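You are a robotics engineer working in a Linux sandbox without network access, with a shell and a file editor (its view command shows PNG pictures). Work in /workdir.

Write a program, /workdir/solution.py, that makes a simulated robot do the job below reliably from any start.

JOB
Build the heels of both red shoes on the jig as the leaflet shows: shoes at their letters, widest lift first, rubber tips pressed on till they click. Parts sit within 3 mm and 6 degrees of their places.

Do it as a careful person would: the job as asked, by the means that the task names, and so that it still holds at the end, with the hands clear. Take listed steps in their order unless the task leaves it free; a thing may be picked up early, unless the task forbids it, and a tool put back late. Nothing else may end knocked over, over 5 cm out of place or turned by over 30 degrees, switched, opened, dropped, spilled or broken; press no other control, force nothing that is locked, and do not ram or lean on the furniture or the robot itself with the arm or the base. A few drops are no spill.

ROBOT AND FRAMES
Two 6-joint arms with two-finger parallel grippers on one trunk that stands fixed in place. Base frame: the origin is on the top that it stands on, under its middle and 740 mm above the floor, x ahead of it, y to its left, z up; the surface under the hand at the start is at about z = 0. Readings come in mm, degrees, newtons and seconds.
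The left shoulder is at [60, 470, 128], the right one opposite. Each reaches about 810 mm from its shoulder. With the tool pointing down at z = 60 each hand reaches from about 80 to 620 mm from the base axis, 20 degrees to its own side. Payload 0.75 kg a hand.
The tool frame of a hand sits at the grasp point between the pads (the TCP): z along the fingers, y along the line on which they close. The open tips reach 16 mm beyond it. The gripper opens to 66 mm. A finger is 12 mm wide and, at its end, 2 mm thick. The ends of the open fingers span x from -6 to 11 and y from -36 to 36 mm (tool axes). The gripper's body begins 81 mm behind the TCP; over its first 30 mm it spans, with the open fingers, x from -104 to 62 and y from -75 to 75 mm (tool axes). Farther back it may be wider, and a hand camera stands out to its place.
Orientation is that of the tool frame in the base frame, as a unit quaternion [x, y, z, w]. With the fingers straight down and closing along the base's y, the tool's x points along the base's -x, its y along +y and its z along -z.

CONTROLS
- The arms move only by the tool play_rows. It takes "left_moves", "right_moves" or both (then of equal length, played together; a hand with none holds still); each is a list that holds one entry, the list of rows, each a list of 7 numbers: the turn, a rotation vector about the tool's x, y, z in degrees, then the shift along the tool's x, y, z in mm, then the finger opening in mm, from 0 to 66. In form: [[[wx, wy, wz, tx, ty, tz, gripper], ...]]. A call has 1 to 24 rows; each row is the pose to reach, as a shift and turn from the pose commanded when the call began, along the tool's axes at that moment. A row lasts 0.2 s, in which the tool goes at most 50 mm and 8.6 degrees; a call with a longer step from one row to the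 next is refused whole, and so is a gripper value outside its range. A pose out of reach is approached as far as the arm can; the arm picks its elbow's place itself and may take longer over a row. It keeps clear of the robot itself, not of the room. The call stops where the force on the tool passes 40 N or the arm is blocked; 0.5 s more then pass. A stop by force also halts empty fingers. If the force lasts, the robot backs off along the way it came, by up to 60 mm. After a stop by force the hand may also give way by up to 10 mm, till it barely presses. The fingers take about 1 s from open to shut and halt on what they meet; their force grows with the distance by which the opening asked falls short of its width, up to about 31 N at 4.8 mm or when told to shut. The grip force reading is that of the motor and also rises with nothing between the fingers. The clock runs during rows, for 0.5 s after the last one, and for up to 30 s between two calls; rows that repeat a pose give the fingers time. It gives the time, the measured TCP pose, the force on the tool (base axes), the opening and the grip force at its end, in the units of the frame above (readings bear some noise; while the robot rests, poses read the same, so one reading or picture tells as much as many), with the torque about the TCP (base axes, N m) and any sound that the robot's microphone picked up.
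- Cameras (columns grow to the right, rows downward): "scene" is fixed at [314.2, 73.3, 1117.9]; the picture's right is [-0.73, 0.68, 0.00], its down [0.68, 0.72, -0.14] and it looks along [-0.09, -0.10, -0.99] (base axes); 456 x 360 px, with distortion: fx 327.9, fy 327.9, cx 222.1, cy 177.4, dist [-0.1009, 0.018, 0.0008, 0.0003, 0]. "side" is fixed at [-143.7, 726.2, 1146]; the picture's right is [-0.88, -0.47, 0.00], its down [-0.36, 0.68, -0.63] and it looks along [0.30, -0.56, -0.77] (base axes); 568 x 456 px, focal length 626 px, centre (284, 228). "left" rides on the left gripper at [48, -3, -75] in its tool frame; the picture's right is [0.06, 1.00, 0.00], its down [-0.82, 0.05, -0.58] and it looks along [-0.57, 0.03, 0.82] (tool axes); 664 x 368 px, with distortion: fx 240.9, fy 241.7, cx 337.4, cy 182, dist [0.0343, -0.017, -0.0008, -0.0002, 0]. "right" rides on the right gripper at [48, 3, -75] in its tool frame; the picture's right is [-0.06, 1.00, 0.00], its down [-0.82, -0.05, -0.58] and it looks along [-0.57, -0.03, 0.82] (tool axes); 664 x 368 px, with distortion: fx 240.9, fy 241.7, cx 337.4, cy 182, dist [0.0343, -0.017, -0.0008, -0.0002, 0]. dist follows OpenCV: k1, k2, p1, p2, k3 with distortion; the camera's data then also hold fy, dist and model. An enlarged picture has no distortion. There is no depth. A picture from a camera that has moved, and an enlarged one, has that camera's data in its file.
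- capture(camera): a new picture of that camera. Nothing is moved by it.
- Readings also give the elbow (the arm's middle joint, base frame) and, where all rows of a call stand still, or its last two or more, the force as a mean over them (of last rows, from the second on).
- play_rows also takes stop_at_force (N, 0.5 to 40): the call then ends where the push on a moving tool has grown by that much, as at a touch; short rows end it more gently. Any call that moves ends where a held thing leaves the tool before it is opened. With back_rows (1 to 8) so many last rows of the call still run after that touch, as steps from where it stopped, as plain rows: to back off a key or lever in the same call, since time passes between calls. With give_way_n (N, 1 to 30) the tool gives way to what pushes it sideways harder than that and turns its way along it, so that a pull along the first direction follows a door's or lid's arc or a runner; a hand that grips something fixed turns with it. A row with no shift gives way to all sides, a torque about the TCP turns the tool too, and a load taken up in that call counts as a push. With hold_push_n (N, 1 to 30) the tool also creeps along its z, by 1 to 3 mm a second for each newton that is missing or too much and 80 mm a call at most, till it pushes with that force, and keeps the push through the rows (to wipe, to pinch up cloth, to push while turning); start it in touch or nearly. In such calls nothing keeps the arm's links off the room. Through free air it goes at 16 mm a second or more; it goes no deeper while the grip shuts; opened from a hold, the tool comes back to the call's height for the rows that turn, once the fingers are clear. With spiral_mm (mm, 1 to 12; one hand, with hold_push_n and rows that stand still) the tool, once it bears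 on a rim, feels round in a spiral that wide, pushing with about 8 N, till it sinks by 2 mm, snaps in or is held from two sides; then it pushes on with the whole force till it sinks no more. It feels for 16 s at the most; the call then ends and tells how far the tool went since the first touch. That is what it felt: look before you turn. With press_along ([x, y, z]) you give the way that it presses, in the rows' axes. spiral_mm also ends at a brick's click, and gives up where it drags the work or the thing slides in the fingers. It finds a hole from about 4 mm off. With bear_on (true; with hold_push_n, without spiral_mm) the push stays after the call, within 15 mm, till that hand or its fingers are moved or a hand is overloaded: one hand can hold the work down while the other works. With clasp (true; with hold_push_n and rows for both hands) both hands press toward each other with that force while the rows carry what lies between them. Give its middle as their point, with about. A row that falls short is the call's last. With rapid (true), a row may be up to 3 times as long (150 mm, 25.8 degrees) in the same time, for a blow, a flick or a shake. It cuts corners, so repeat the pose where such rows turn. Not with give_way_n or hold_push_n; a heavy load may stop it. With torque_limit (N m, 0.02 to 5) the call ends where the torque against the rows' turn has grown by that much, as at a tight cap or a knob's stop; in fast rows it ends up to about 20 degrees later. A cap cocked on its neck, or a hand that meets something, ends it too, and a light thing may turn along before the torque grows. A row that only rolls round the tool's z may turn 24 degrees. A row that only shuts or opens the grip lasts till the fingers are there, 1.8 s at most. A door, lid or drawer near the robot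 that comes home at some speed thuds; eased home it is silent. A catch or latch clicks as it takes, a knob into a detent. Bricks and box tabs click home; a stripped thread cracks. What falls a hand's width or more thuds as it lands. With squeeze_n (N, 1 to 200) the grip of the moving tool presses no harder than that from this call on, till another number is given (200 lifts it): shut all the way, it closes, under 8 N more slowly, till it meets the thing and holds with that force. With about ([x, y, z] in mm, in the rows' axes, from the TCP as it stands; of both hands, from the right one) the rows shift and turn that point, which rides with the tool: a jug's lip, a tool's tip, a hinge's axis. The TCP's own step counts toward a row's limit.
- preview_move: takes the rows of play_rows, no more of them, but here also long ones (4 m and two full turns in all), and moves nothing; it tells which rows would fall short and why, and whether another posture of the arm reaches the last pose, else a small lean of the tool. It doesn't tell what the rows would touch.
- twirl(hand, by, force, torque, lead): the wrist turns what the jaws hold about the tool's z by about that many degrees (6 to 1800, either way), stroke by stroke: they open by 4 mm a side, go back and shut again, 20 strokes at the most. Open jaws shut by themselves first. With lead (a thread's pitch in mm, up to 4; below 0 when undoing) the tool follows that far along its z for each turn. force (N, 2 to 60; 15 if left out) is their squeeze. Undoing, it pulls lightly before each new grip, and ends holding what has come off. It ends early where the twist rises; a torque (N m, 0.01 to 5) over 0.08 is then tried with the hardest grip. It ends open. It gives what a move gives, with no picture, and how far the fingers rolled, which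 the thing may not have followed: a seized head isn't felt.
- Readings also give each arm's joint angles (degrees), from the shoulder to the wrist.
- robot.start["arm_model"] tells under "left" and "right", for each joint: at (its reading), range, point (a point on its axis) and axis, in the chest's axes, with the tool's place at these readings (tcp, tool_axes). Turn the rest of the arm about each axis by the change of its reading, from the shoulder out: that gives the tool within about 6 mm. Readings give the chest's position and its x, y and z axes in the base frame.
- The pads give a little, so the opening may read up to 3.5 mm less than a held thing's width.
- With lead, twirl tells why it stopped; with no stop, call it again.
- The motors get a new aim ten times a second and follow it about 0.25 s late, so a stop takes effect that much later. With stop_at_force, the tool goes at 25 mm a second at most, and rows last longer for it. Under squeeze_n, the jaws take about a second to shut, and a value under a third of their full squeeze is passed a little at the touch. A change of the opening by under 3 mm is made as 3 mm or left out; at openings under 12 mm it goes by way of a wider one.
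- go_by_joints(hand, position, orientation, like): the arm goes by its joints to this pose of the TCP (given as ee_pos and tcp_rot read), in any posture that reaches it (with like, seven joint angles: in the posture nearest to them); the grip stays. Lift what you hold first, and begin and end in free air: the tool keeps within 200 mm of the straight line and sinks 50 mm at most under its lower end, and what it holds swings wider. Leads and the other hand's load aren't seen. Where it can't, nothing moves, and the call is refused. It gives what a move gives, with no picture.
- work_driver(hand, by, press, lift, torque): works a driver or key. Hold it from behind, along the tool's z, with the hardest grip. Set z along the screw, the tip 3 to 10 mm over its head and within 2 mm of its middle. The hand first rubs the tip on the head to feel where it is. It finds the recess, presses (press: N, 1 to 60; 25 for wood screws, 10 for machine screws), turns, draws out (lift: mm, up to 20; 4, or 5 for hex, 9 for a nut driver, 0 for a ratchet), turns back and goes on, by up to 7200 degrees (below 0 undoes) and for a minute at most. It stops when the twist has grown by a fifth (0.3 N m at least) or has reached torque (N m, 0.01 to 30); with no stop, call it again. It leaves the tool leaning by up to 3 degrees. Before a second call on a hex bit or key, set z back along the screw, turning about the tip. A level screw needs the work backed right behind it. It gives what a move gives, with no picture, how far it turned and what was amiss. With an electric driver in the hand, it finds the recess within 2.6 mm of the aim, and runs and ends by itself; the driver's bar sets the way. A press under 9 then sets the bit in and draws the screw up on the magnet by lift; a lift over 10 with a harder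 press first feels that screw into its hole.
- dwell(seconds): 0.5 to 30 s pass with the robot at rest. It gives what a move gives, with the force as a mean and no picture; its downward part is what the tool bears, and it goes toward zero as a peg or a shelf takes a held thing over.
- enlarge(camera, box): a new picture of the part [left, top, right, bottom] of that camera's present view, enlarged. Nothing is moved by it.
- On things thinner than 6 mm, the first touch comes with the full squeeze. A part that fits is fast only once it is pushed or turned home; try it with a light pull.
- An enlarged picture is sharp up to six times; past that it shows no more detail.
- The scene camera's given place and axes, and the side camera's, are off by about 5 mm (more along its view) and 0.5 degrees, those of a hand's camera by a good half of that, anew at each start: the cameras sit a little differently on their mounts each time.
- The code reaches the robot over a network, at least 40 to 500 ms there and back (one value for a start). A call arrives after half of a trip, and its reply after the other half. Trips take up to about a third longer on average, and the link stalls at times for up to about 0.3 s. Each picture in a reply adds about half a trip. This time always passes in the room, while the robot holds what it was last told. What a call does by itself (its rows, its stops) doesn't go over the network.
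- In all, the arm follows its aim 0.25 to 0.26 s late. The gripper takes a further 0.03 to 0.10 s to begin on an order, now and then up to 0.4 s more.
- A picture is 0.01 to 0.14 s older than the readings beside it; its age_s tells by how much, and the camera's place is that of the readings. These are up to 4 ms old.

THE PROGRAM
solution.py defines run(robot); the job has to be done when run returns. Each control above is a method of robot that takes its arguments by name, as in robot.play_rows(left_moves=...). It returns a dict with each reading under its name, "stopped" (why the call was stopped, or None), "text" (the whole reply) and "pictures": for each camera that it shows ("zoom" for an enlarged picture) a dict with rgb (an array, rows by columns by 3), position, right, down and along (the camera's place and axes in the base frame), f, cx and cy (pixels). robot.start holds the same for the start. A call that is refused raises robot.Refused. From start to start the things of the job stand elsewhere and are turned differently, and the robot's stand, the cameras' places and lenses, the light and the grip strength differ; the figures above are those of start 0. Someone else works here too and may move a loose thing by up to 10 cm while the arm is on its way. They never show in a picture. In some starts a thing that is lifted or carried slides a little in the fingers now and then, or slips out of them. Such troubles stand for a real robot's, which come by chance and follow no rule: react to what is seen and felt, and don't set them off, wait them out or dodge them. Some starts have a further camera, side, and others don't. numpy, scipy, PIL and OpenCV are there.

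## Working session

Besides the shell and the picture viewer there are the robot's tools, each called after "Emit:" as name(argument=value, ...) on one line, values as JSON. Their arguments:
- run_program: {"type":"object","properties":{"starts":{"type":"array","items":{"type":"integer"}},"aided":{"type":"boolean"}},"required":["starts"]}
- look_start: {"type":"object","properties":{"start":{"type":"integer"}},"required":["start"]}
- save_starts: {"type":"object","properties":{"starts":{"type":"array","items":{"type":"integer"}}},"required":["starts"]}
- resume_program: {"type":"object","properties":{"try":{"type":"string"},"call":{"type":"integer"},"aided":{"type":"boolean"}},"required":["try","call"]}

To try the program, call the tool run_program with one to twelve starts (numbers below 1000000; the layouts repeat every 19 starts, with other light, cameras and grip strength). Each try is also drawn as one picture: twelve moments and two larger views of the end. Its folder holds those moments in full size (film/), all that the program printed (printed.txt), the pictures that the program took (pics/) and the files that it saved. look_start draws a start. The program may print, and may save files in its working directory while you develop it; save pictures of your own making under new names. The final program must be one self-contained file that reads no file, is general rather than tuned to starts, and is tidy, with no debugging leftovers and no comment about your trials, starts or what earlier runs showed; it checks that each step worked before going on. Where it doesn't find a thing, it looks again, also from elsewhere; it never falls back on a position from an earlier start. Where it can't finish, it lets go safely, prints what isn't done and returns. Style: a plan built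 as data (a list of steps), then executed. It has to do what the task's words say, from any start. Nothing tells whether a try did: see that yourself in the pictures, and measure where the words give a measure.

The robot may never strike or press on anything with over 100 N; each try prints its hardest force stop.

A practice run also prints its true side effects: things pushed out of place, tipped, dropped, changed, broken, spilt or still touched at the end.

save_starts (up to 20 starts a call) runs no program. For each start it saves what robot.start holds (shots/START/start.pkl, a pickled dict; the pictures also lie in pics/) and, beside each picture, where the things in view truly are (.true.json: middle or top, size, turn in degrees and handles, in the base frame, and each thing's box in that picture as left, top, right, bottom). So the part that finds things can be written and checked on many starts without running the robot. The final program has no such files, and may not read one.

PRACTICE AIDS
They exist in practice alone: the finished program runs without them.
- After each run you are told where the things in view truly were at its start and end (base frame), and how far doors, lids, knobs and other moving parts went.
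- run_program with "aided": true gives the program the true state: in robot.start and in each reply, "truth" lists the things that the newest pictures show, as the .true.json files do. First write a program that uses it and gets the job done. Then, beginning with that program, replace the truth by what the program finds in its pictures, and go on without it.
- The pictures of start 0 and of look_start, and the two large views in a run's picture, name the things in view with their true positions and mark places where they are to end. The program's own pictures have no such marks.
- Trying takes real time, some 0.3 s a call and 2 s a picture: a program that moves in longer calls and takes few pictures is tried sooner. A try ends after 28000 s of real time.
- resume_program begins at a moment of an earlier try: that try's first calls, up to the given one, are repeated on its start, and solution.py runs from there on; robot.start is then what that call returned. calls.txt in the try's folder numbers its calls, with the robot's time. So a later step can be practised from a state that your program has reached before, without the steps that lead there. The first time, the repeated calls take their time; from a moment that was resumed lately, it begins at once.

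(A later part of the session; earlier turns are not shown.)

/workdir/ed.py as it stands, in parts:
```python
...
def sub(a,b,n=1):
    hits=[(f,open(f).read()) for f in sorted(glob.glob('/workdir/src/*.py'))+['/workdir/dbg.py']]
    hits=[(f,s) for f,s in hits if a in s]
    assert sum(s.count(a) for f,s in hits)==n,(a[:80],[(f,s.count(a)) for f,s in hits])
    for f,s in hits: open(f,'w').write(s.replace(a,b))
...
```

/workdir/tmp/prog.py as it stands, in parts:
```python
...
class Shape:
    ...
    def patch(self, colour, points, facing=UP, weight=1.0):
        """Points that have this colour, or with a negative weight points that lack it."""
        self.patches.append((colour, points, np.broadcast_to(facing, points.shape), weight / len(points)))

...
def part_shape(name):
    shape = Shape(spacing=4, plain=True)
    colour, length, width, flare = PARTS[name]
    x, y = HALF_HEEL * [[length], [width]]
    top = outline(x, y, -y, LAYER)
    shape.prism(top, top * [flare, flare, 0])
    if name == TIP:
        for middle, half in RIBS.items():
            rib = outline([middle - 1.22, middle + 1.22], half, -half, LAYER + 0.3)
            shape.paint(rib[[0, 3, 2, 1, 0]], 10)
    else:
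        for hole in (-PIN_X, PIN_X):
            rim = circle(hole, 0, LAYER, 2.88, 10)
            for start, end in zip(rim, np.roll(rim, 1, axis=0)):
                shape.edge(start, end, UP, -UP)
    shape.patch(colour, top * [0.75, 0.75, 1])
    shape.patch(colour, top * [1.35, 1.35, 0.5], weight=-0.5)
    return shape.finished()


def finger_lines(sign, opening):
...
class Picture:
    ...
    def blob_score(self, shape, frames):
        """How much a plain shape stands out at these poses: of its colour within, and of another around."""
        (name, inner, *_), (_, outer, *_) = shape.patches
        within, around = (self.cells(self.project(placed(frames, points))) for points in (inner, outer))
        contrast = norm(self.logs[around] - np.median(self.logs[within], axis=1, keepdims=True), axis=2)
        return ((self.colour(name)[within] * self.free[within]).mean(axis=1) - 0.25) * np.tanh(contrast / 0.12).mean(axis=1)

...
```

```bash
cd /workdir && sed -n 1,290p src/f_job.py
```

```text
# ---------------------------------------------------------------- keeping track of the things

TRAVEL_HEIGHT = 200.0
# How far a held thing may slide between two pictures, in the tool's axes, and how far others may be nudged.
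SLIDES = [np.array([2.0, 5.0, 3.0, 3.0, 0.5, 3.0]) * size for size in (0.08, 1, 3)]
NUDGES = [STILL, spread(5, 7, 6, 6)]
# Roll, pitch and height of the middle with which a shoe may stand, lean or lie.
SHOE_ATTITUDES = [(0, 0, 90), (0, 0, 70), (0, 25, 50), (25, 25, 45), (-25, 25, 45), (30, 0, 60), (-30, 0, 60),
                  (68, 4, 36), (-68, 4, 36), (180, 0, 50)]


class Scene:
    """The things of the job, and the ways in which the arms look for them."""

    def __init__(self, robot):
        self.belief, self.random = Belief(), np.random.default_rng(1)
        self.arms = {side: Arm(robot, side, self.belief) for side in SIDES}
        self.things, self.hand, self.picture = [], hand_points(), None
        self.jig = self.new_thing("jig", jig_shape())
        self.boards = {side: self.new_thing(f"{side} board", board_shape(side)) for side in SIDES}
        self.shoes, self.parts = {}, {}
        for side, sign in SIDES.items():
            shoe = self.shoes[side] = self.new_thing(f"{side} shoe", shoe_shape(side))
            shoe.middle, shoe.place = SHOE_MIDDLE, (self.jig, pose(*np.multiply(SEAT_ON_JIG, [1, sign, 1])))
            for layer, name in enumerate(PARTS):
                part = self.parts[side, name] = self.new_thing(f"{side} {name}", part_shape(name), False)
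                part.place = shoe, pose(z=layer * LAYER)

    def new_thing(self, name, shape, landmark=True):
        self.things.append(self.belief.add(Thing(name, shape, landmark=landmark), np.ones(6)))
        return self.things[-1]

    def stand_of(self, side):
        return self.boards[side], pose(*np.multiply(SEAT_ON_BOARD, [1, SIDES[side], 1]))

    # ------------------------------------------------------------ getting about

    def clearance(self, tool, held=None):
        """How much room the open gripper has to spare at this pose; held is the thing that it grips."""
        points = placed(tool, self.hand)
        table, leaflet, trunk = points[:, 2], 0.9 * (490 - points[:, 0]) + 0.45 * points[:, 2], norm(points[:, :2], axis=1)
        room = np.min([table, leaflet, trunk - 65], axis=0)
        for thing in self.things:
            if thing.found and not isinstance(thing.parent, Arm):
                own = placed(inv(thing.pose), points)
                gap = np.min([(own @ planes[:, :3].T + planes[:, 3]).max(axis=1) for planes in thing.shape.solids], 0)
                room = np.minimum(room, gap + 99 * (thing is held) * (self.hand[:, 2] > -45))
        return (room - np.minimum(0.12 * (FINGER_REACH - self.hand[:, 2]), 8)).min()

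    def travel(self, arm, goal, away=None, pace=36.0):
        """Goes to the goal, by way of the travel height if it is not close by; precisely if away is given."""
        here, via = arm.pose, []
        across, _, turn = offset(here, goal)
        if across > 45 or turn > 25:
            height = TRAVEL_HEIGHT + 60 * (turn > 25 and arm.load in self.shoes.values())
            via = [raised(end, height - end[2, 3]) for end in (here, goal) if end[2, 3] < height - 5]
        if away is None:
            arm.move(*via, goal, pace=pace)
        else:
            arm.approach(goal, away, via, pace)

    def park(self, side):
        self.travel(self.arms[side], hand_pose(290, 330 * SIDES[side], 240))

    # ------------------------------------------------------------ looking

    def look(self, arm, *wanted):
        """Takes a picture and updates the held thing, the landmarks and the wanted things; gives those seen."""
        self.picture = arm.photograph()
        if not arm.load and arm.width > OPEN - 1:
            self.see(arm.fingers)
        seen = [arm.load] if arm.load and self.see(arm.load, SLIDES) else []
        for thing in self.things:
            if thing is not arm.load and (thing in wanted or thing.found and thing.landmark):
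                if self.see(thing, NUDGES if thing in wanted else None):
                    seen.append(thing)
        return seen

    def see(self, thing, leeways=None):
        """Fits a thing to the last picture; with leeways it is sought farther and farther off till it fits well."""
        best, support = None, 0
        for widened, leeway in enumerate(leeways or [STILL]):
            sighting = Sighting(self.picture, thing, self.things, leeway)
            fit = sighting.attempt(self.random, bool(leeways))
            if credible(fit) and (fit.colour > 0 if leeways else fit.support > 0.6 + 3 / fit.count):
                if not widened or fit.support > max(support + 0.07, 0.68):
                    best, support = (sighting, fit), fit.support
            if support > 0.85:
                break
        if best:
            Sighting.accept(*best)
        return bool(best)

    def require(self, arm, *wanted):
        seen = self.look(arm, *wanted)
        for thing in wanted:
            if thing not in seen:
                thing.found = thing is arm.load or thing is self.jig
                raise Setback(f"the {thing.name} is not where it was")

    def spots(self, side, pitch, height, rivals, distance):
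        """Poses on a grid over this side of the table, in view and away from the rivals that were found."""
        spots = np.mgrid[40:510:pitch, -100:560:pitch, height:height + 1].reshape(3, -1).T * [1, SIDES[side], 1]
        spots = spots + self.jig.pose[:3, 3] * [0, 1, 0]
        for rival in rivals:
            if rival.found:
                spots = spots[norm(spots - (rival.pose @ rival.middle)[:3, 3], axis=1) > distance]
        frames = np.tile(np.eye(4), (len(spots), 1, 1))
        frames[:, :3, 3] = spots
        return frames

    def best_scored(self, score, thing, frames, count):
        seen = inv(self.picture.camera.pose) @ frames
        scores = np.concatenate([score(thing.shape, some) for some in np.array_split(seen, 1 + len(seen) // 3000)])
        return frames[np.argsort(-scores)[:min(count, np.count_nonzero(scores > 0.03))]]

    def hunt_part(self, side, part):
        """Searches the last picture for a part on the table, the board, the jig or its shoe."""
        frames, shoe = list(self.spots(side, 6, 12, self.parts.values(), 25)), self.shoes[side]
        if shoe.found:
            slope = np.gradient(SOLE[:, 3], SOLE[:, 0])
            frames += [shoe.pose @ pose(x, y, np.interp(x, SOLE[:, 0], SOLE[:, 3]),
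                                        pitch=-np.interp(x, SOLE[:, 0], slope) / DEG)
                       for x in range(30, 200, 6) for y in range(-30, 31, 6)]
            frames += [shoe.pose @ pose(x, y, z) for x in range(-24, 25, 6) for y in range(-18, 19, 6)
                       for z in (part.place[1][2, 3], PIN_HEIGHT)]
        frames = self.best_scored(self.picture.blob_score, part, np.array(frames), 600)
        frames = np.concatenate([frames @ pose(yaw=yaw) for yaw in range(0, 360, 24)])
        return self.hunt(part, frames, 3.5, spread(1.5, 10, 4, 6), 30)

    def hunt_shoe(self, side, shoe):
        """Searches the last picture for a shoe that may stand, lean or lie anywhere on this side."""
        picture, frames = self.picture, []
        leather = cv2.blur(np.maximum(picture.colour("red"), 0.6 * picture.colour("tan")) * picture.free, (15, 15))
        for roll, pitch, height in SHOE_ATTITUDES:
            spots = self.spots(side, 12, height, self.shoes.values(), 40)
            likely = leather[picture.cells(picture.project((inv(picture.camera.pose) @ spots)[:, :3, 3]))]
            spots = spots[np.argsort(-likely)[:min(300, np.count_nonzero(likely > 0.15))]]
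            frames += [spots @ pose(0, 0, 0, yaw, pitch, roll) @ inv(SHOE_MIDDLE) for yaw in range(0, 360, 15)]
        frames = self.best_scored(picture.colour_score, shoe, np.concatenate(frames), 3000)
        return self.hunt(shoe, frames, 6, spread(9, 7, 7, 10), 70)

    def hunt(self, thing, frames, slack, deviations, least_edges):
        """Tries the most promising of these poses in the last picture, and takes the best fit."""
        if not len(frames):
            return False
        picture, trials, last = self.picture, [], thing.pose
        scores = picture.score(thing.shape, inv(picture.camera.pose) @ frames, slack, picture.free)
        frames = frames[np.argsort(-scores)]
        while len(frames) and len(trials) < 6:
            seed = frames[0]
            frames = frames[(norm(((frames - seed) @ thing.middle)[:, :3, 3], axis=1) > 4 * slack)
                            | ((frames[:, :3, :3] * seed[:3, :3]).sum(axis=(1, 2)) < 2.3)]
            thing.suppose(seed, deviations)
            trials.append((Sighting(picture, thing, self.things).attempt(self.random, True), seed))
        trials = [(fit, seed) for fit, seed in trials if credible(fit) and fit.count > least_edges
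                  and fit.support > 0.6 and fit.colour > 0.05 and fit.surprise < 18]
        if trials:
            fit, seed = max(trials, key=lambda trial: merit(trial[0]))
            thing.suppose(seed, deviations)
            Sighting(picture, thing, self.things).accept(fit)
        else:
            thing.suppose(last, deviations)
        return thing.found

    def locate(self, side, thing):
        """Looks for a thing whose place is not known: first where it was last, then from other places."""
        arm, sign = self.arms[side], SIDES[side]
        x, y, _ = (thing.pose @ thing.middle)[:3, 3]
        views = [(x - 60, y, 0), (x - 100, y - 70 * sign, 0), (x - 20, y + 70 * sign, 0)]
        views += [(x, sign * y, lean) for x, lean in ((200, 0), (330, 0), (330, -25)) for y in (60, 200, 350)]
        for x, y, lean in views:
            if thing.found:
                return
            self.travel(arm, hand_pose(np.clip(x, 110, 380), sign * np.clip(sign * y, 0, 450), 230, lean))
            self.look(arm)
            (self.hunt_shoe if thing.landmark else self.hunt_part)(side, thing)
        if not thing.found:
            raise Setback(f"the {thing.name} was not found")

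    def survey(self, side):
        arm, sign, board, shoe = self.arms[side], SIDES[side], self.boards[side], self.shoes[side]
        for x, y in ((235, 50), (260, 110), (220, 0), (280, 70)):
            self.travel(arm, hand_pose(x, sign * y, 225, lean=5))
            if not self.jig.found:
                self.jig.suppose(pose(330, 20), np.array([0.1, 0.1, 4, 25, 55, 0.5]))
            if self.jig in self.look(arm, self.jig):
                break
        else:
            raise Setback("the jig was not found")
        for x, y in ((245, 280), (280, 340), (300, 230), (220, 220)):
            self.travel(arm, hand_pose(x, sign * y, 235))
            if not board.found:
                board.suppose(self.jig.pose @ pose(20, sign * 290), np.array([0.1, 0.1, 7, 25, 45, 0.5]))
            if board in self.look(arm, board):
                break
        else:
            raise Setback(f"the {side} board was not found")
        stand = board.pose @ self.stand_of(side)[1]
        self.travel(arm, levelled(stand) @ hand_pose(5, sign * 25, 130))
        shoe.suppose(stand, spread(3, 5, 12, 4))
        self.look(arm, shoe)
        self.travel(arm, levelled(board.pose) @ hand_pose(-75, sign * 55, 190))
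        self.look(arm, board)
        for part in (self.parts[side, name] for name in PARTS):
            if not part.found:
                part.suppose(board.pose @ pose(0, sign * 50), STILL)
                self.hunt_part(side, part)
        arm.gauge_friction()


# ---------------------------------------------------------------- the job

SHOE_WEIGHT = 3.3
SPINDLE_DEPTH = 24.0
# A held shoe meets the spindle best this far ahead and outward of its seat.
SPINDLE_AIM = (1.3, 1.0)
# How a thing may shift as the fingers close on it, in the tool's axes.
SETTLING = np.array([1.5, 1.0, 2.0, 0.6, 1.5, 0.7])
# How high a tip perches on the pins before it is pressed.
PERCH = 3.3
PRESS_POINT = hand_pose(4.0, 0, LAYER + FINGER_REACH)
PRESS_FORCES = range(8, 45, 4)
BLOCK_HEIGHT = 16.0
# With its elbow bent less than this, an arm is too near its full stretch for fine work.
LEAST_BEND = 55.0
# The least clearance accepted; it is counted beyond a margin of up to 8 mm.
TIGHTEST = -6.0
# The middle of a shoe that lies on the free table behind the left board.
LANDING = (100.0, 215.0, 28.0)


def waist_grasps(side):
    """Tool poses that take a shoe by its waist from the side of the sole, each with its awkwardness."""
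    return [(abs(roll) / 8 + abs(lean - 12) / 12 + about / 60,
             pose(58, -3.6 * SIDES[side], 2 + 0.35 * abs(roll), roll=roll) @ hand_pose(0, 0, 0, lean) @ pose(yaw=about))
            for roll in range(-24, 25, 6) for lean in range(-36, 49, 12) for about in (0, 180)]


def instep_grasps(side, up):
    """Tool poses that take a shoe by sole and instep; up is the sign of its y axis that points upward."""
    instep = pose(85.5, -3.0 * SIDES[side], -6, pitch=-31)
    return [(roll / 12 + abs(lean) / 12 + about / 180,
             instep @ pose(z=0.2 * roll, roll=up * (roll - 90)) @ hand_pose(0, 0, 6, lean) @ pose(yaw=about))
            for roll in (0, 6, 12, 18) for lean in range(-24, 25, 12) for about in (0, 180)]


def misfit(thing, place=None):
    """How far a thing is from its place: across, in height, and in degrees."""
    base, own = place or thing.place
    return offset(thing.pose, base.pose @ own)


class Job(Scene):
    """The handling of shoes and parts."""

    def __init__(self, robot):
        super().__init__(robot)
        self.clicked, self.refused, self.sources = set(), set(), {}

    def line_up(self, arm, goal, wanted, away=UP, across=0.9, turn=1.5, pace=36.0):
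        """Brings the tool to goal(), looking and correcting till it is there."""
        for attempt in range(6):
            self.travel(arm, goal(), away, pace)
            self.require(arm, *wanted)
            miss = offset(arm.pose, goal(), away)
            if miss[0] < across + 0.2 * attempt and abs(miss[1]) < 4 and miss[2] < turn + 0.3 * attempt:
                return
        raise Setback(f"the {arm.side} hand does not come to its place")

    def pick(self, arm, thing, grasp, standoff):
        """Takes a thing at the tool pose grasp(), coming along the fingers."""
        def goal(distance):
            return backed(grasp(), distance) @ inv(arm.fingers.value)

        away = -grasp()[:3, 2]
        arm.grip = OPEN
        self.travel(arm, goal(standoff + 35), away)
        thing.loosen(spread(0.3, 1, 2, 1))
        self.require(arm, thing)
        self.line_up(arm, lambda: goal(standoff), [thing], away, across=1.5, turn=2.5)
        arm.advance(goal(0), away, extra=4)
        self.look(arm, thing)
        thing.hand_to(arm)
        arm.load, self.sources[arm.side] = thing, arm.pose
        arm.set_grip(0)
        thing.loosen(SETTLING)
        self.boards[arm.side].loosen(spread(0, 0.5, 1.5, 0))

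    def set_down(self, arm, place, hover, rest, pace, leeway):
```

```bash
cd /workdir && sed -n 290,540p src/f_job.py; cat dbg.py; cat mk.py ed.py st.sh tr.sh
```

```text
    def set_down(self, arm, place, hover, rest, pace, leeway):
        """Threads the held thing on from hover above its place, and lets it go at rest() above it."""
        thing, (base, own) = arm.load, place

        def goal(height):
            return raised(base.pose @ own, height) @ inv(thing.value)

        wanted = [thing, base] if base in self.shoes.values() else [thing]
        self.travel(arm, goal(hover + 15), UP, pace)
        self.require(arm, *wanted)
        self.line_up(arm, lambda: goal(hover), wanted, pace=pace)
        height = max(hover - 15, rest())
        arm.advance(goal(height), extra=2)
        self.require(arm, thing)
        across, above, _ = misfit(thing, place)
        if across > leeway or above > height + 5:
            arm.rise(20)
            raise Setback(f"the {thing.name} did not go on")
        if height > rest() + 1:
            arm.advance(goal(rest()), extra=6)
        arm.let_go(base)
        arm.set_grip(OPEN)
        arm.rise(hover + 30 - max(rest(), 0))

    # ------------------------------------------------------------ the shoes

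    def room_for(self, arm, tool, away, held):
        """The least clearance on the way in to this tool pose from the side away; none if out of reach."""
        poses = [pose(*distance * away) @ tool for distance in (0, 25, 55)]
        room = min(self.clearance(each, held) for each in poses)
        return room if room > TIGHTEST and all(arm.posture(each)[1] < 1 for each in poses[::2]) else -np.inf

    def shoe_place(self, side, grasp):
        """Where a shoe held this way can go: the jig, or else its stand to be taken anew."""
        for base, own in (self.shoes[side].place, self.stand_of(side)):
            if self.room_for(self.arms[side], base.pose @ own @ grasp, UP, self.shoes[side]) > -2:
                return base, own
        return None

    def choose_grasp(self, side, grasps, leads_on):
        """The least awkward of these grasps of the shoe, given the room around it."""
        arm, shoe = self.arms[side], self.shoes[side]
        least, best = np.inf, None
        for awkward, grasp in sorted(grasps, key=lambda choice: choice[0]):
            if awkward < least:
                tool = shoe.pose @ grasp
                awkward += 0.6 * max(0, 2 - self.room_for(arm, tool, -tool[:3, 2], shoe))
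                if awkward < least and leads_on(grasp):
                    least, best = awkward, grasp
        if best is None:
            raise Setback(f"the {shoe.name} lies where the hand cannot take it")
        return best

    def lay_out(self, side):
        """Takes a shoe that lies on its side by sole and instep, and lays it where its waist can be reached."""
        arm, shoe, sign = self.arms[side], self.shoes[side], SIDES[side]
        facing = shoe.pose[:3, 2]
        spun = pose(yaw=-30 * sign - np.arctan2(facing[1], facing[0]) / DEG) @ compose(shoe.pose[:3, :3], 0)
        landing = pose(*np.multiply(LANDING, [1, sign, 1])) @ spun @ inv(SHOE_MIDDLE)
        grasp = self.choose_grasp(side, instep_grasps(side, np.sign(shoe.pose[2, 1])),
                                  lambda choice: self.room_for(arm, landing @ choice, UP, shoe) > TIGHTEST)
        self.pick(arm, shoe, lambda: shoe.pose @ grasp, 50)
        arm.rise(70, SHOE_WEIGHT)
        self.travel(arm, raised(landing @ grasp, 35), UP, 20)
        arm.advance(landing @ grasp, extra=3)
        arm.let_go()
        arm.set_grip(OPEN)
        arm.move(backed(arm.pose, 70))
        shoe.found = False

    def mount_shoe(self, side):
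        arm, shoe = self.arms[side], self.shoes[side]
        if not arm.load:
            self.locate(side, shoe)
            off_landing = norm((shoe.pose @ SHOE_MIDDLE)[:3, 3] * [1, SIDES[side], 1] - LANDING) > 70
            if tilt(shoe.pose) > 48 and off_landing:
                self.lay_out(side)
                self.locate(side, shoe)
            grasp = self.choose_grasp(side, waist_grasps(side), lambda choice: self.shoe_place(side, choice))
            self.pick(arm, shoe, lambda: shoe.pose @ grasp, 32)
            arm.rise(70, SHOE_WEIGHT)
            self.boards[side].loosen(spread(0, 1.5, 4, 0))
            self.belief.loosen(arm.flex, FLEX)
        self.require(arm, shoe)
        base, own = self.shoe_place(side, inv(shoe.value)) or shoe.place
        self.travel(arm, base.pose @ own @ pose(-45, 60 * SIDES[side], 60) @ inv(shoe.value), UP, 20)
        self.look(arm, base)
        aim = own @ pose(*np.multiply(SPINDLE_AIM, [1, SIDES[side]]))
        self.set_down(arm, (base, aim), SPINDLE_DEPTH + 7, lambda: -1, 20, 6)
        shoe.suppose(own, spread(1.5, 1.5, 1.5, 1.5), base)

    def check_shoe(self, side):
        arm, shoe = self.arms[side], self.shoes[side]
        self.travel(arm, levelled(shoe.pose) @ hand_pose(-5, 20 * SIDES[side], 85))
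        self.require(arm, shoe)
        across, above, turn = misfit(shoe)
        if across > 3.5 or abs(above) > 3.5 or turn > 3.5:
            raise Setback(f"the {shoe.name} does not sit on the jig")

    # ------------------------------------------------------------ the lifts and tips

    def on_pins(self, side, name):
        part = self.parts[side, name]
        across, above, turn = misfit(part)
        return part.found and across < 2.5 and -4 < above < 6 + PERCH * (name == TIP) and turn < 10

    def pinch(self, side, height):
        """The tool's pose with the fingertips this high on a part; it leans where that spares the arm a stretch."""
        over_heel = self.shoes[side].pose @ hand_pose(10, 0, 50)
        lean = 20 * (self.arms[side].angles_for(over_heel)[2] < LEAST_BEND)
        return hand_pose(1.8, 0, height - lean / 25, lean) @ pose(-FINGERTIP[1], 0, -FINGER_REACH)

    def add_part(self, side, name):
        arm, shoe, part = self.arms[side], self.shoes[side], self.parts[side, name]
        seat = part.place[1]
        if not arm.load:
            self.locate(side, part)
            if self.on_pins(side, name) and part not in self.refused:
                return
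            self.refused.discard(part)
            on_block = abs(part.pose[2, 3] - BLOCK_HEIGHT) < 3.5 and tilt(part.pose) < 4
            clear = (0 if name == TIP else -2.5) if on_block else 0.7 if part.pose[2, 3] < 60 else 2.5
            grasp = self.pinch(side, clear)
            self.pick(arm, part, lambda: (levelled(part.pose) if tilt(part.pose) < 4 else part.pose) @ grasp, 17)
            arm.rise(35)
        self.require(arm, part)

        def rest():
            """The height at which the fingertips still clear the layer below."""
            tips = np.array([(x, sign * arm.width / 2, FINGER_REACH) for x in FINGERTIP for sign in (1, -1)])
            return max(name == TIP, -placed(inv(part.value), tips)[:, 2].min()) + 0.5

        self.set_down(arm, part.place, PIN_HEIGHT + 5 - seat[2, 3], rest, 36, 3.5)
        if name == TIP:
            part.suppose(raised(seat, PERCH), spread(1.5, 1.5, 0.8, 0.8), shoe)
        else:
            part.suppose(seat, spread(0.4, 1, 0.4, 0.4), shoe)

    def check_part(self, side, name):
        """Looks at the heel from above and, if that leaves doubt, from the side."""
        arm, shoe, part = self.arms[side], self.shoes[side], self.parts[side, name]
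        for aside in (0, 45):
            view = shoe.pose @ part.place[1] @ pose(y=aside * SIDES[side]) @ self.pinch(side, 38)
            if norm((arm.pose - view)[:3, 3]) > 30:
                self.travel(arm, view)
            self.require(arm, shoe)
            part.found = self.see(part, NUDGES)
            if self.on_pins(side, name):
                return
        raise Setback(f"the {part.name} does not sit on the pins")

    def press_tip(self, side):
        arm, shoe, tip = self.arms[side], self.shoes[side], self.parts[side, TIP]

        def goal(height):
            return shoe.pose @ pose(z=misfit(tip)[1] + height) @ tip.place[1] @ PRESS_POINT @ inv(arm.fingers.value)

        def clicked():
            return "snap" in arm.sounds or "click" in arm.sounds

        if tip in self.clicked and self.on_pins(side, TIP):
            return
        self.clicked.discard(tip)
        if tip in self.refused or not self.on_pins(side, TIP):
            self.add_part(side, TIP)
            self.check_part(side, TIP)
        arm.set_grip(0)
        self.line_up(arm, lambda: goal(6), [])
        arm.sounds = ""
        arm.advance(goal(-1.5))
        arm.push(PRESS_FORCES, lambda: clicked() or arm.force[2] > 33)
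        (self.clicked if clicked() else self.refused).add(tip)
        arm.rise(40)
        arm.set_grip(OPEN)
        shoe.loosen(spread(1, 1, 0.5, 0.3))
        tip.suppose(raised(tip.place[1], PERCH * (not clicked())), spread(1, 1, 0.6, 1), shoe)

    def check_tip(self, side):
        tip = self.parts[side, TIP]
        self.check_part(side, TIP)
        if tip not in self.clicked:
            raise Setback(f"the {tip.name} has not clicked home")

    # ------------------------------------------------------------ after a setback

    def back_off(self, side):
        """Frees the hand, and trusts the arm's calibration a little less."""
        arm = self.arms[side]
        self.belief.loosen(arm.flex, FLEX)
        if not arm.load:
            arm.set_grip(OPEN)
            if arm.pose[2, 3] < TRAVEL_HEIGHT - 40:
                arm.move(backed(arm.pose, 35))

    def give_up(self, side):
        """Puts what the hand holds back where it was taken, and clears the hand."""
        arm = self.arms[side]
        if arm.load:
            self.travel(arm, raised(self.sources[side], 40), UP, 20)
            arm.advance(self.sources[side])
            arm.let_go()
        self.back_off(side)
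        self.park(side)


Step = namedtuple("Step", "text action check subject")

PLAN = ([Step(f"clear the {side} hand", Job.park, None, (side,)) for side in SIDES]
        + [Step(f"find the things on the {side}", Job.survey, None, (side,)) for side in reversed(SIDES)]
        + [Step(f"set the {side} shoe on the jig", Job.mount_shoe, Job.check_shoe, (side,)) for side in SIDES]
        + [Step(f"put the {name} on the {side} shoe", Job.add_part, Job.check_part, (side, name))
           for name in PARTS if name != TIP for side in SIDES]
        + [step for side in SIDES for step in (
            Step(f"put the {TIP} on the {side} shoe", Job.add_part, Job.check_part, (side, TIP)),
            Step(f"press the {side} tip home", Job.press_tip, Job.check_tip, (side,)))]
        + [Step(f"clear the {side} hand", Job.park, None, (side,)) for side in SIDES])
ATTEMPTS = 6


def carry_out(job, step):
    """Works at a step till its check passes; gives None, or what kept it from being done."""
    side, trouble = step.subject[0], None
    for _ in range(ATTEMPTS):
        try:
            if trouble:
                job.back_off(side)
            for other, arm in job.arms.items():
                if other != side and abs(arm.pose[1, 3]) < 250:
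                    job.park(other)
            step.action(job, *step.subject)
            if step.check:
                step.check(job, *step.subject)
            return None
        except Setback as setback:
            trouble = setback
    return trouble


def run(robot):
    job = Job(robot)
    for number, step in enumerate(PLAN):
        trouble = carry_out(job, step)
        if trouble:
            print("Stopped:", trouble)
            print("Not done:", "; ".join(later.text for later in PLAN[number:] if later.check))
            for side in SIDES:
                carry_out(job, Step("let go", Job.give_up, None, (side,)))
            return
    print("Both heels are built.")
# ================= development appendix
import pickle as _pk, time as _time, traceback as _tb
np.set_printoptions(precision=1, suppress=True, linewidth=200)
_D = dict(log=[], n=-1, img=None, job=None, out=None, t0=_time.process_time(), draw=True, stop=None, dir='.')
def _say(*a):
    print(*a, file=_D['out'], flush=True)
def _p(T):
    return '%s ypr%s' % (T[:3, 3], Rotation.from_matrix(T[:3, :3]).as_euler('ZYX', degrees=True))
class _Rec:
    def __init__(s, r):
        s._r = r; s.start = r.start; s.Refused = r.Refused
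    def __getattr__(s, k):
        def f(**kw):
            r = getattr(s._r, k)(**kw); _D['log'].append((k, kw, r)); return r
        return f
def _flush():
    if _D['img'] is not None and _D['draw']: cv2.imwrite(_D['dir'] + '/v%03d.jpg' % _D['n'], _D['img'][:, :, ::-1], [1, 88])
    _D['img'] = None
def _wrap(cls, name):
    def deco(g):
        f = getattr(cls, name); setattr(cls, name, lambda *a, **k: g(f, *a, **k))
    return deco
@_wrap(Arm, 'photograph')
def _(f, s):
    _flush(); p = f(s); _D['n'] += 1; p.n = _D['n']
    raw = _D['log'][-1][2]['pictures'][s.side]['rgb']
    im = cv2.resize(raw, None, fx=2, fy=2, interpolation=cv2.INTER_CUBIC)
    for c in cv2.findContours(cv2.resize(p.free, None, fx=2, fy=2), cv2.RETR_LIST, cv2.CHAIN_APPROX_SIMPLE)[0]: cv2.polylines(im, [c], True, (90, 90, 255), 1)
    _D['img'] = im; _say('PIC', _D['n'], s.side, 'call', len(_D['log']), 'tool', _p(s.pose @ pose(pitch=180)), 'cpu %.0f' % (_time.process_time() - _D['t0'])); return p
def _draw(s, fit, ok):
    shown = s.visible(fit.pose)
    if not len(shown): return
    pts, px, nn, _ = s.picture.edges(s.shape, fit.pose, shown); off, con = s.picture.nearest_edges(px, nn, s.shape.painted[shown], 1.5, s.picture.tint(s.shape, fit.pose))
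    good = (abs(off) < .7 + .25 * 241 / pts[:, 2]) & (con > s.picture.faint)
    if ok: _D.setdefault('res', []).append((s.thing.name, s.picture.n, fit.pose, shown, off, con))
    for u, g in zip(px, good): cv2.circle(_D['img'], tuple(np.int32((u * 2 + .5) * 16)), 18, ((0, 255, 255) if g else (255, 0, 255)) if ok else (255, 255, 0), -1, cv2.LINE_AA, 4)
@_wrap(Sighting, 'attempt')
def _(f, s, rnd, wanted):
    fit = f(s, rnd, wanted); s.wanted = wanted
    if fit is None:
        if wanted: _say('   ', s.thing.name, 'no fit')
    elif not credible(fit):
        _say('    -', s.thing.name, 'n%d sup%.2f sur%.0f col%.2f' % (fit.count, fit.support, fit.surprise, fit.colour))
        if s.thing.found or s.thing.name[-4:] in ('shoe', 'oard', 'jig'): _draw(s, fit, False)
    return fit
@_wrap(Sighting, 'accept')
def _(f, s, fit):
    old = s.thing.value; f(s, fit); _draw(s, fit, True); t = s.thing
    if getattr(s, 'wanted', True) and 'fingers' not in t.name or fit.surprise > 15 or fit.support < .7:
        v = t.value if not isinstance(t.parent, Arm) else pose(pitch=180) @ t.value
        _say('    +', t.name, 'n%d sup%.2f sur%.0f col%.2f' % (fit.count, fit.support, fit.surprise, fit.colour) + ' WIDE%.0f' % s.leeway[1] * bool(s.leeway[1] > 1), 'in', getattr(t.parent, 'name', 'hand' if t.parent else 'room'), _p(v), 'sd', np.sqrt(np.diag(t.belief.cov)[t.at]))
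@_wrap(Arm, 'play')
def _(f, s, aims):
  try: return f(s, aims)
  finally:
    y = s.reply
    _say('  play', s.side, len(aims), 't%.0f' % y['clock'], _p(s.pose @ pose(pitch=180)), 'trail', s.reading[:3, 3] - s.aim[:3, 3], 'F', s.force, 'w', s.width, y['stopped'] or '', *[f'{k}={v}' for k, v in y.items() if 'sound' in k or 'hear' in k])
def _tell(name):
    @_wrap(Job, name)
    def _(f, s, *a, **k):
        r = f(s, *a, **k); _say(' ==', name, r); return r
_tell('hunt')
@_wrap(Setback, '__init__')
def _(f, s, t):
    f(s, t); _say('SETBACK', t, 'call', len(_D['log'])); _D.setdefault('sb', []).append(t[:70])
@_wrap(Job, 'choose_grasp')
def _(f, s, *a):
    r = f(s, *a); _say(' == grasp', _p(r @ pose(pitch=180))); return r
@_wrap(Arm, 'advance')
def _(f, s, goal, *a, **k):
    r = f(s, goal, *a, **k); _say(' == advance %.1f' % r, 'miss', (s.pose - goal)[:3, 3]); return r
def _named(j):
    N = {t.name: t for t in j.things}
    for d, a in j.arms.items(): N.update({d + ' ' + k: getattr(a, k) for k in ('stand', 'bias', 'flex', 'camera', 'fingers')}); N[d] = a
    return N
def _snap(j):
    I = {id(v): k for k, v in _named(j).items()}; ix = lambda o: None if o is None else I[id(o)]; B = j.belief.blocks
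    return dict(cov=j.belief.cov.astype(np.float32), names=[ix(b) for b in B], blocks=[(b.value.copy(), ix(getattr(b, 'parent', None)), getattr(b, 'found', None)) for b in B],
                arms={d: (a.angles.copy(), a.reading.copy(), a.remainder.copy(), a.width, ix(a.load)) for d, a in j.arms.items()})
def _restore(j, S):
    N = _named(j); N[None] = None; names = S.get('names')
    if not names:
        LR = ('left', 'right'); names = [d + ' ' + k for d in LR for k in ('stand', 'bias', 'flex', 'camera', 'fingers')] + ['jig'] + [d + ' ' + k for k in ('board', 'shoe') for d in LR] + [d + ' ' + k for d in LR for k in PARTS]
        N.update({i: N[k] for i, k in enumerate(names + list(LR))}); S = dict(S, arms=dict(zip(LR, S['arms'])))
    at = np.concatenate([np.arange(N[k].at.start, N[k].at.stop) for k in names]); j.belief.cov = np.eye(len(j.belief.cov)); j.belief.cov[np.ix_(at, at)] = S['cov']
    for k, (v, p, f) in zip(names, S['blocks']):
        b = N[k]; b.value = v.copy()
        if isinstance(b, Frame): b.parent = N[p]
        if f is not None: b.found = f
    for d, (q, r, m, w, l) in S['arms'].items(): a = N[d]; a.angles, a.reading, a.remainder, a.width, a.load = q, r, m, w, N[l]
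@_wrap(Job, 'look')
def _(f, s, arm, *w, **k):
    a = _snap(s); n = _D['n'] + 1
    try: return f(s, arm, *w, **k)
    finally: _D.setdefault('snaps', {})[n] = (arm.side, [t.name for t in w], a, _snap(s))
@_wrap(Scene, '__init__')
def _(f, s, r):
    f(s, r); _D['job'] = s
def _step(st):
    def g(*a):
        if _D['stop'] and _D['stop'] in st.text: raise KeyboardInterrupt
        _say('STEP', st.text, 'call', len(_D['log'])); return st.action(*a)
    return st._replace(action=g)
PLAN = [_step(s) for s in PLAN]
_run = run
def run(robot):
    _D['out'] = open(_D['dir'] + '/trace.txt', 'w')
    try: _run(_Rec(robot))
    except KeyboardInterrupt: pass
    except Exception: _say(_tb.format_exc()); print(_tb.format_exc()[-600:])
    _flush()
    for a in _D['job'].arms.values(): _say(a.side, 'bias', a.bias.value, 'mount', log(inv(a.lens) @ a.camera.value), 'fingers', log(a.fingers.value), 'stand', log(a.stand.value), 'lag', a.lag, 'slack', a.slack)
    if _D['dir'] == '.': _pk.dump(dict(start=robot.start, log=_D['log'], res=_D.get('res'), snaps=_D.get('snaps')), open('rec.pkl', 'wb'))
import glob,sys
s=''.join(open(f).read() for f in sorted(glob.glob('/workdir/src/*.py'))).rstrip('\n')+'\n'
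open('/workdir/main.py','w').write(s)
if len(sys.argv)>1 and sys.argv[1]=='final': open('/workdir/solution.py','w').write(s)
elif len(sys.argv)>1: open('/workdir/solution.py','w').write(s+'\n\n'+open('/workdir/dbg.py').read()+'\n'+' '.join(sys.argv[2:])+'\n')
import glob
def sub(a,b,n=1):
    hits=[(f,open(f).read()) for f in sorted(glob.glob('/workdir/src/*.py'))+['/workdir/dbg.py']]
    hits=[(f,s) for f,s in hits if a in s]
    assert sum(s.count(a) for f,s in hits)==n,(a[:80],[(f,s.count(a)) for f,s in hits])
    for f,s in hits: open(f,'w').write(s.replace(a,b))
def swap(start,end,b):
    "replace from start marker up to (not including) end marker"
    hits=[(f,open(f).read()) for f in sorted(glob.glob('/workdir/src/*.py'))]
    hits=[(f,s) for f,s in hits if start in s]; assert len(hits)==1 and hits[0][1].count(start)==1,start
    f,s=hits[0]; i=s.index(start); j=s.index(end,i+len(start)) if end else len(s); open(f,'w').write(s[:i]+b+s[j:])
#!/bin/bash
# st.sh RUN : steps and setbacks, compact
for f in /workdir/runs/$1*/trace.txt; do echo "## $f"; grep -E '^(STEP|SETBACK|Traceback|  File|[A-Za-z]*Error)' $f | sed 's/STEP //; s/ the / /g; s/ shoe on jig//; s/ on \(left\|right\) shoe/ \1/; s/ call /@/; s/SETBACK/!!/; s/put //' | cut -c1-110 | tr '\n' ';'; echo; done
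#!/bin/bash
# tr.sh RUN from-pattern [nlines]
f=$(ls /workdir/runs/$1*/trace.txt); sed -n "/$2/,\$p" $f | head -${3:-80} | sed 's/  */ /g; s/\[ /[/g; s/ \]/]/g' | cut -c1-190
```

```bash
cd /workdir && python - <<'E'
from ed import *
sub('''    shape.patch(colour, top * [1.35, 1.35, 0.5], weight=-0.5)
''','''    shape.patch(colour, top * [1.35, 1.35, 0.5], weight=-0.5)
    if colour == "brown":
        shape.patch("tan", top * [0.75, 0.75, 1], weight=-1)
''')
sub("(name, inner, *_), (_, outer, *_) = shape.patches\n","(name, inner, *_), (_, outer, *_) = shape.patches[:2]\n")
E
python mk.py dev; cat t32.py; (time python t32.py 018) 2>&1 | tail -40
```

```text
"hunt for a part that is not there, in the views of the heel before it is put on"
from off import *
quiet(); np.set_printoptions(precision=1,suppress=True,linewidth=200)
for d in sorted(sum((glob.glob(f'/workdir/runs/{r}*') for r in sys.argv[1:]),[])):
    O=Off(d[14:]); line=[]
    for n,(side,w,a,b) in O.snaps.items():
        if n>10 and w==[side+' shoe'] and b['arms'][side][4] is None:
            O.at(n,True); j=O.job
            if j.shoes[side].parent is not j.jig: continue
            k=[k for k in M.PARTS if j.parts[side,k].parent is not j.shoes[side]]
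            if not k or (k[0]!='brown lift' and n%3): continue
            O.picture(n); p=j.parts[side,k[0]]; p.found=False; sup=[]
            acc=M.Sighting.accept
            M.Sighting.accept=lambda s,f:(sup.append((f.support,f.colour)),acc(s,f)); ok=j.hunt_part(side,p); M.Sighting.accept=acc
            line.append(k[0][:5]+('' if not ok else '(board)' if p.pose[2,3]<40 else ' FALSE %.2f %.2f'%sup[0]))
    print(d[14:],*line,flush=True)
018_start10 brown brown(board) grey (board) rubbe(board)
018_start11 brown brown(board) cream cream(board)
018_start12 brown brown cream(board) grey (board) rubbe
018_start13 brown(board) brown rubbe(board)
018_start14 brown brown cream orang(board) orang grey  grey  grey (board)
018_start15 brown brown cream(board) grey (board) rubbe(board) rubbe
018_start7 brown brown cream(board) grey (board) rubbe
018_start9 brown brown(board) orang grey (board)

real	1m25.009s
user	1m10.699s
sys	0m14.485s
```

```bash
cd /workdir && cat off.py t30.py; ls runs | tail -30; df -h /workdir | tail -1
```

```text
"offline access to recorded looks:  O=Off('012'); j=O.at(n) (before look n) / O.at(n,True) (after); O.picture(n)"
import glob,pickle,sys,os,io,types,numpy as np,cv2
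src=''.join(open(f).read() for f in sorted(glob.glob('/workdir/src/*.py')))+'\n\n'+open('/workdir/dbg.py').read()
M=types.ModuleType('prog'); sys.modules['prog']=M; exec(compile(src,'/workdir/tmp/prog.py','exec'),M.__dict__); open('/workdir/tmp/prog.py','w').write(src)
M._D.update(out=sys.stdout,dir='/workdir/tmp/off'); os.makedirs('/workdir/tmp/off',exist_ok=True)
def quiet(on=True): M._D['out']=open(os.devnull,'w') if on else sys.stdout
class Off:
    Refused=RuntimeError
    def __init__(s,run):
        s.dir=glob.glob(f'/workdir/runs/{run}*')[0]; R=pickle.load(open(s.dir+'/rec.pkl','rb')); s.R=R; s.start=R['start']; s.snaps=R.get('snaps') or {}
        s.caps=[(k,kw,r) for k,kw,r in R['log'] if k=='capture']; s.job=M.Job(s)
    def capture(s,camera):
        M._D['log'].append(s.caps[s.n]); M._D['log'][:]=M._D['log'][-1:]; return s.caps[s.n][2]
    def at(s,n,after=False):
        M._flush(); s.n=n; M._D['n']=n-1; side,w,a,b=s.snaps[n]; M._restore(s.job,b if after else a); s.arm=s.job.arms[side]; s.T={t.name:t for t in s.job.things}; s.wanted=[s.T[x] for x in w]; return s.job
    def picture(s,n):
        s.at(n,True); s.job.picture=M.Picture(s.caps[n][2]['pictures'][s.arm.side],s.arm.camera,s.arm.fingers,s.arm.width); s.job.picture.n=n
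        M._D['img']=cv2.resize(s.rgb(n),None,fx=2,fy=2,interpolation=cv2.INTER_CUBIC); M._D['n']=n; return s.job.picture
    def rgb(s,n): k,kw,r=s.caps[n]; return r['pictures'][kw['camera']]['rgb']
    def truth(s,n): return s.caps[n][2].get('truth')
"hunts on the recorded survey pictures"
from off import *
import time
quiet(); np.set_printoptions(precision=1,suppress=True,linewidth=200)
for d in sorted(sum((glob.glob(f'/workdir/runs/{r}*') for r in sys.argv[1:]),[])):
    O=Off(d[14:]); line=[]; t0=time.time()
    for side in ('left','right'):
        n=[n for n,(s,w,a,b) in O.snaps.items() if w==[side+' board'] and n<12][-1]
        O.picture(n); j=O.job; T=O.truth(n) or []
        for k in M.PARTS: j.parts[side,k].found=False
        for k in M.PARTS:
            p=j.parts[side,k]; sup=[]
            acc=M.Sighting.accept
            M.Sighting.accept=lambda s,f:(sup.append(f.support),acc(s,f)); ok=j.hunt_part(side,p); M.Sighting.accept=acc
            c=p.pose[:3,3]+[0,0,4]; e=min([np.linalg.norm(c-t['centre']) for t in T if k.split()[0] in t['name']] or [0])
            line.append('%.2f'%sup[0]+'(%.0f!)'%e*int(e>16) if ok else 'MISS-'+k[:5])
    print(d[14:],*line,'%.0fs'%(time.time()-t0),flush=True)
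004_start0
005_start0
006_start0
007_start0
008_start0
009_start0
010_start0
012_start1
013_start17
013_start2
013_start5
014_start0
015_start1
015_start17
016_start3
016_start4
017_start0
017_start1
017_start4
017_start6
017_start7
017_start8
018_start10
018_start11
018_start12
018_start13
018_start14
018_start15
018_start7
018_start9
/dev/vda        252G  4.6G   77G   6% /
```

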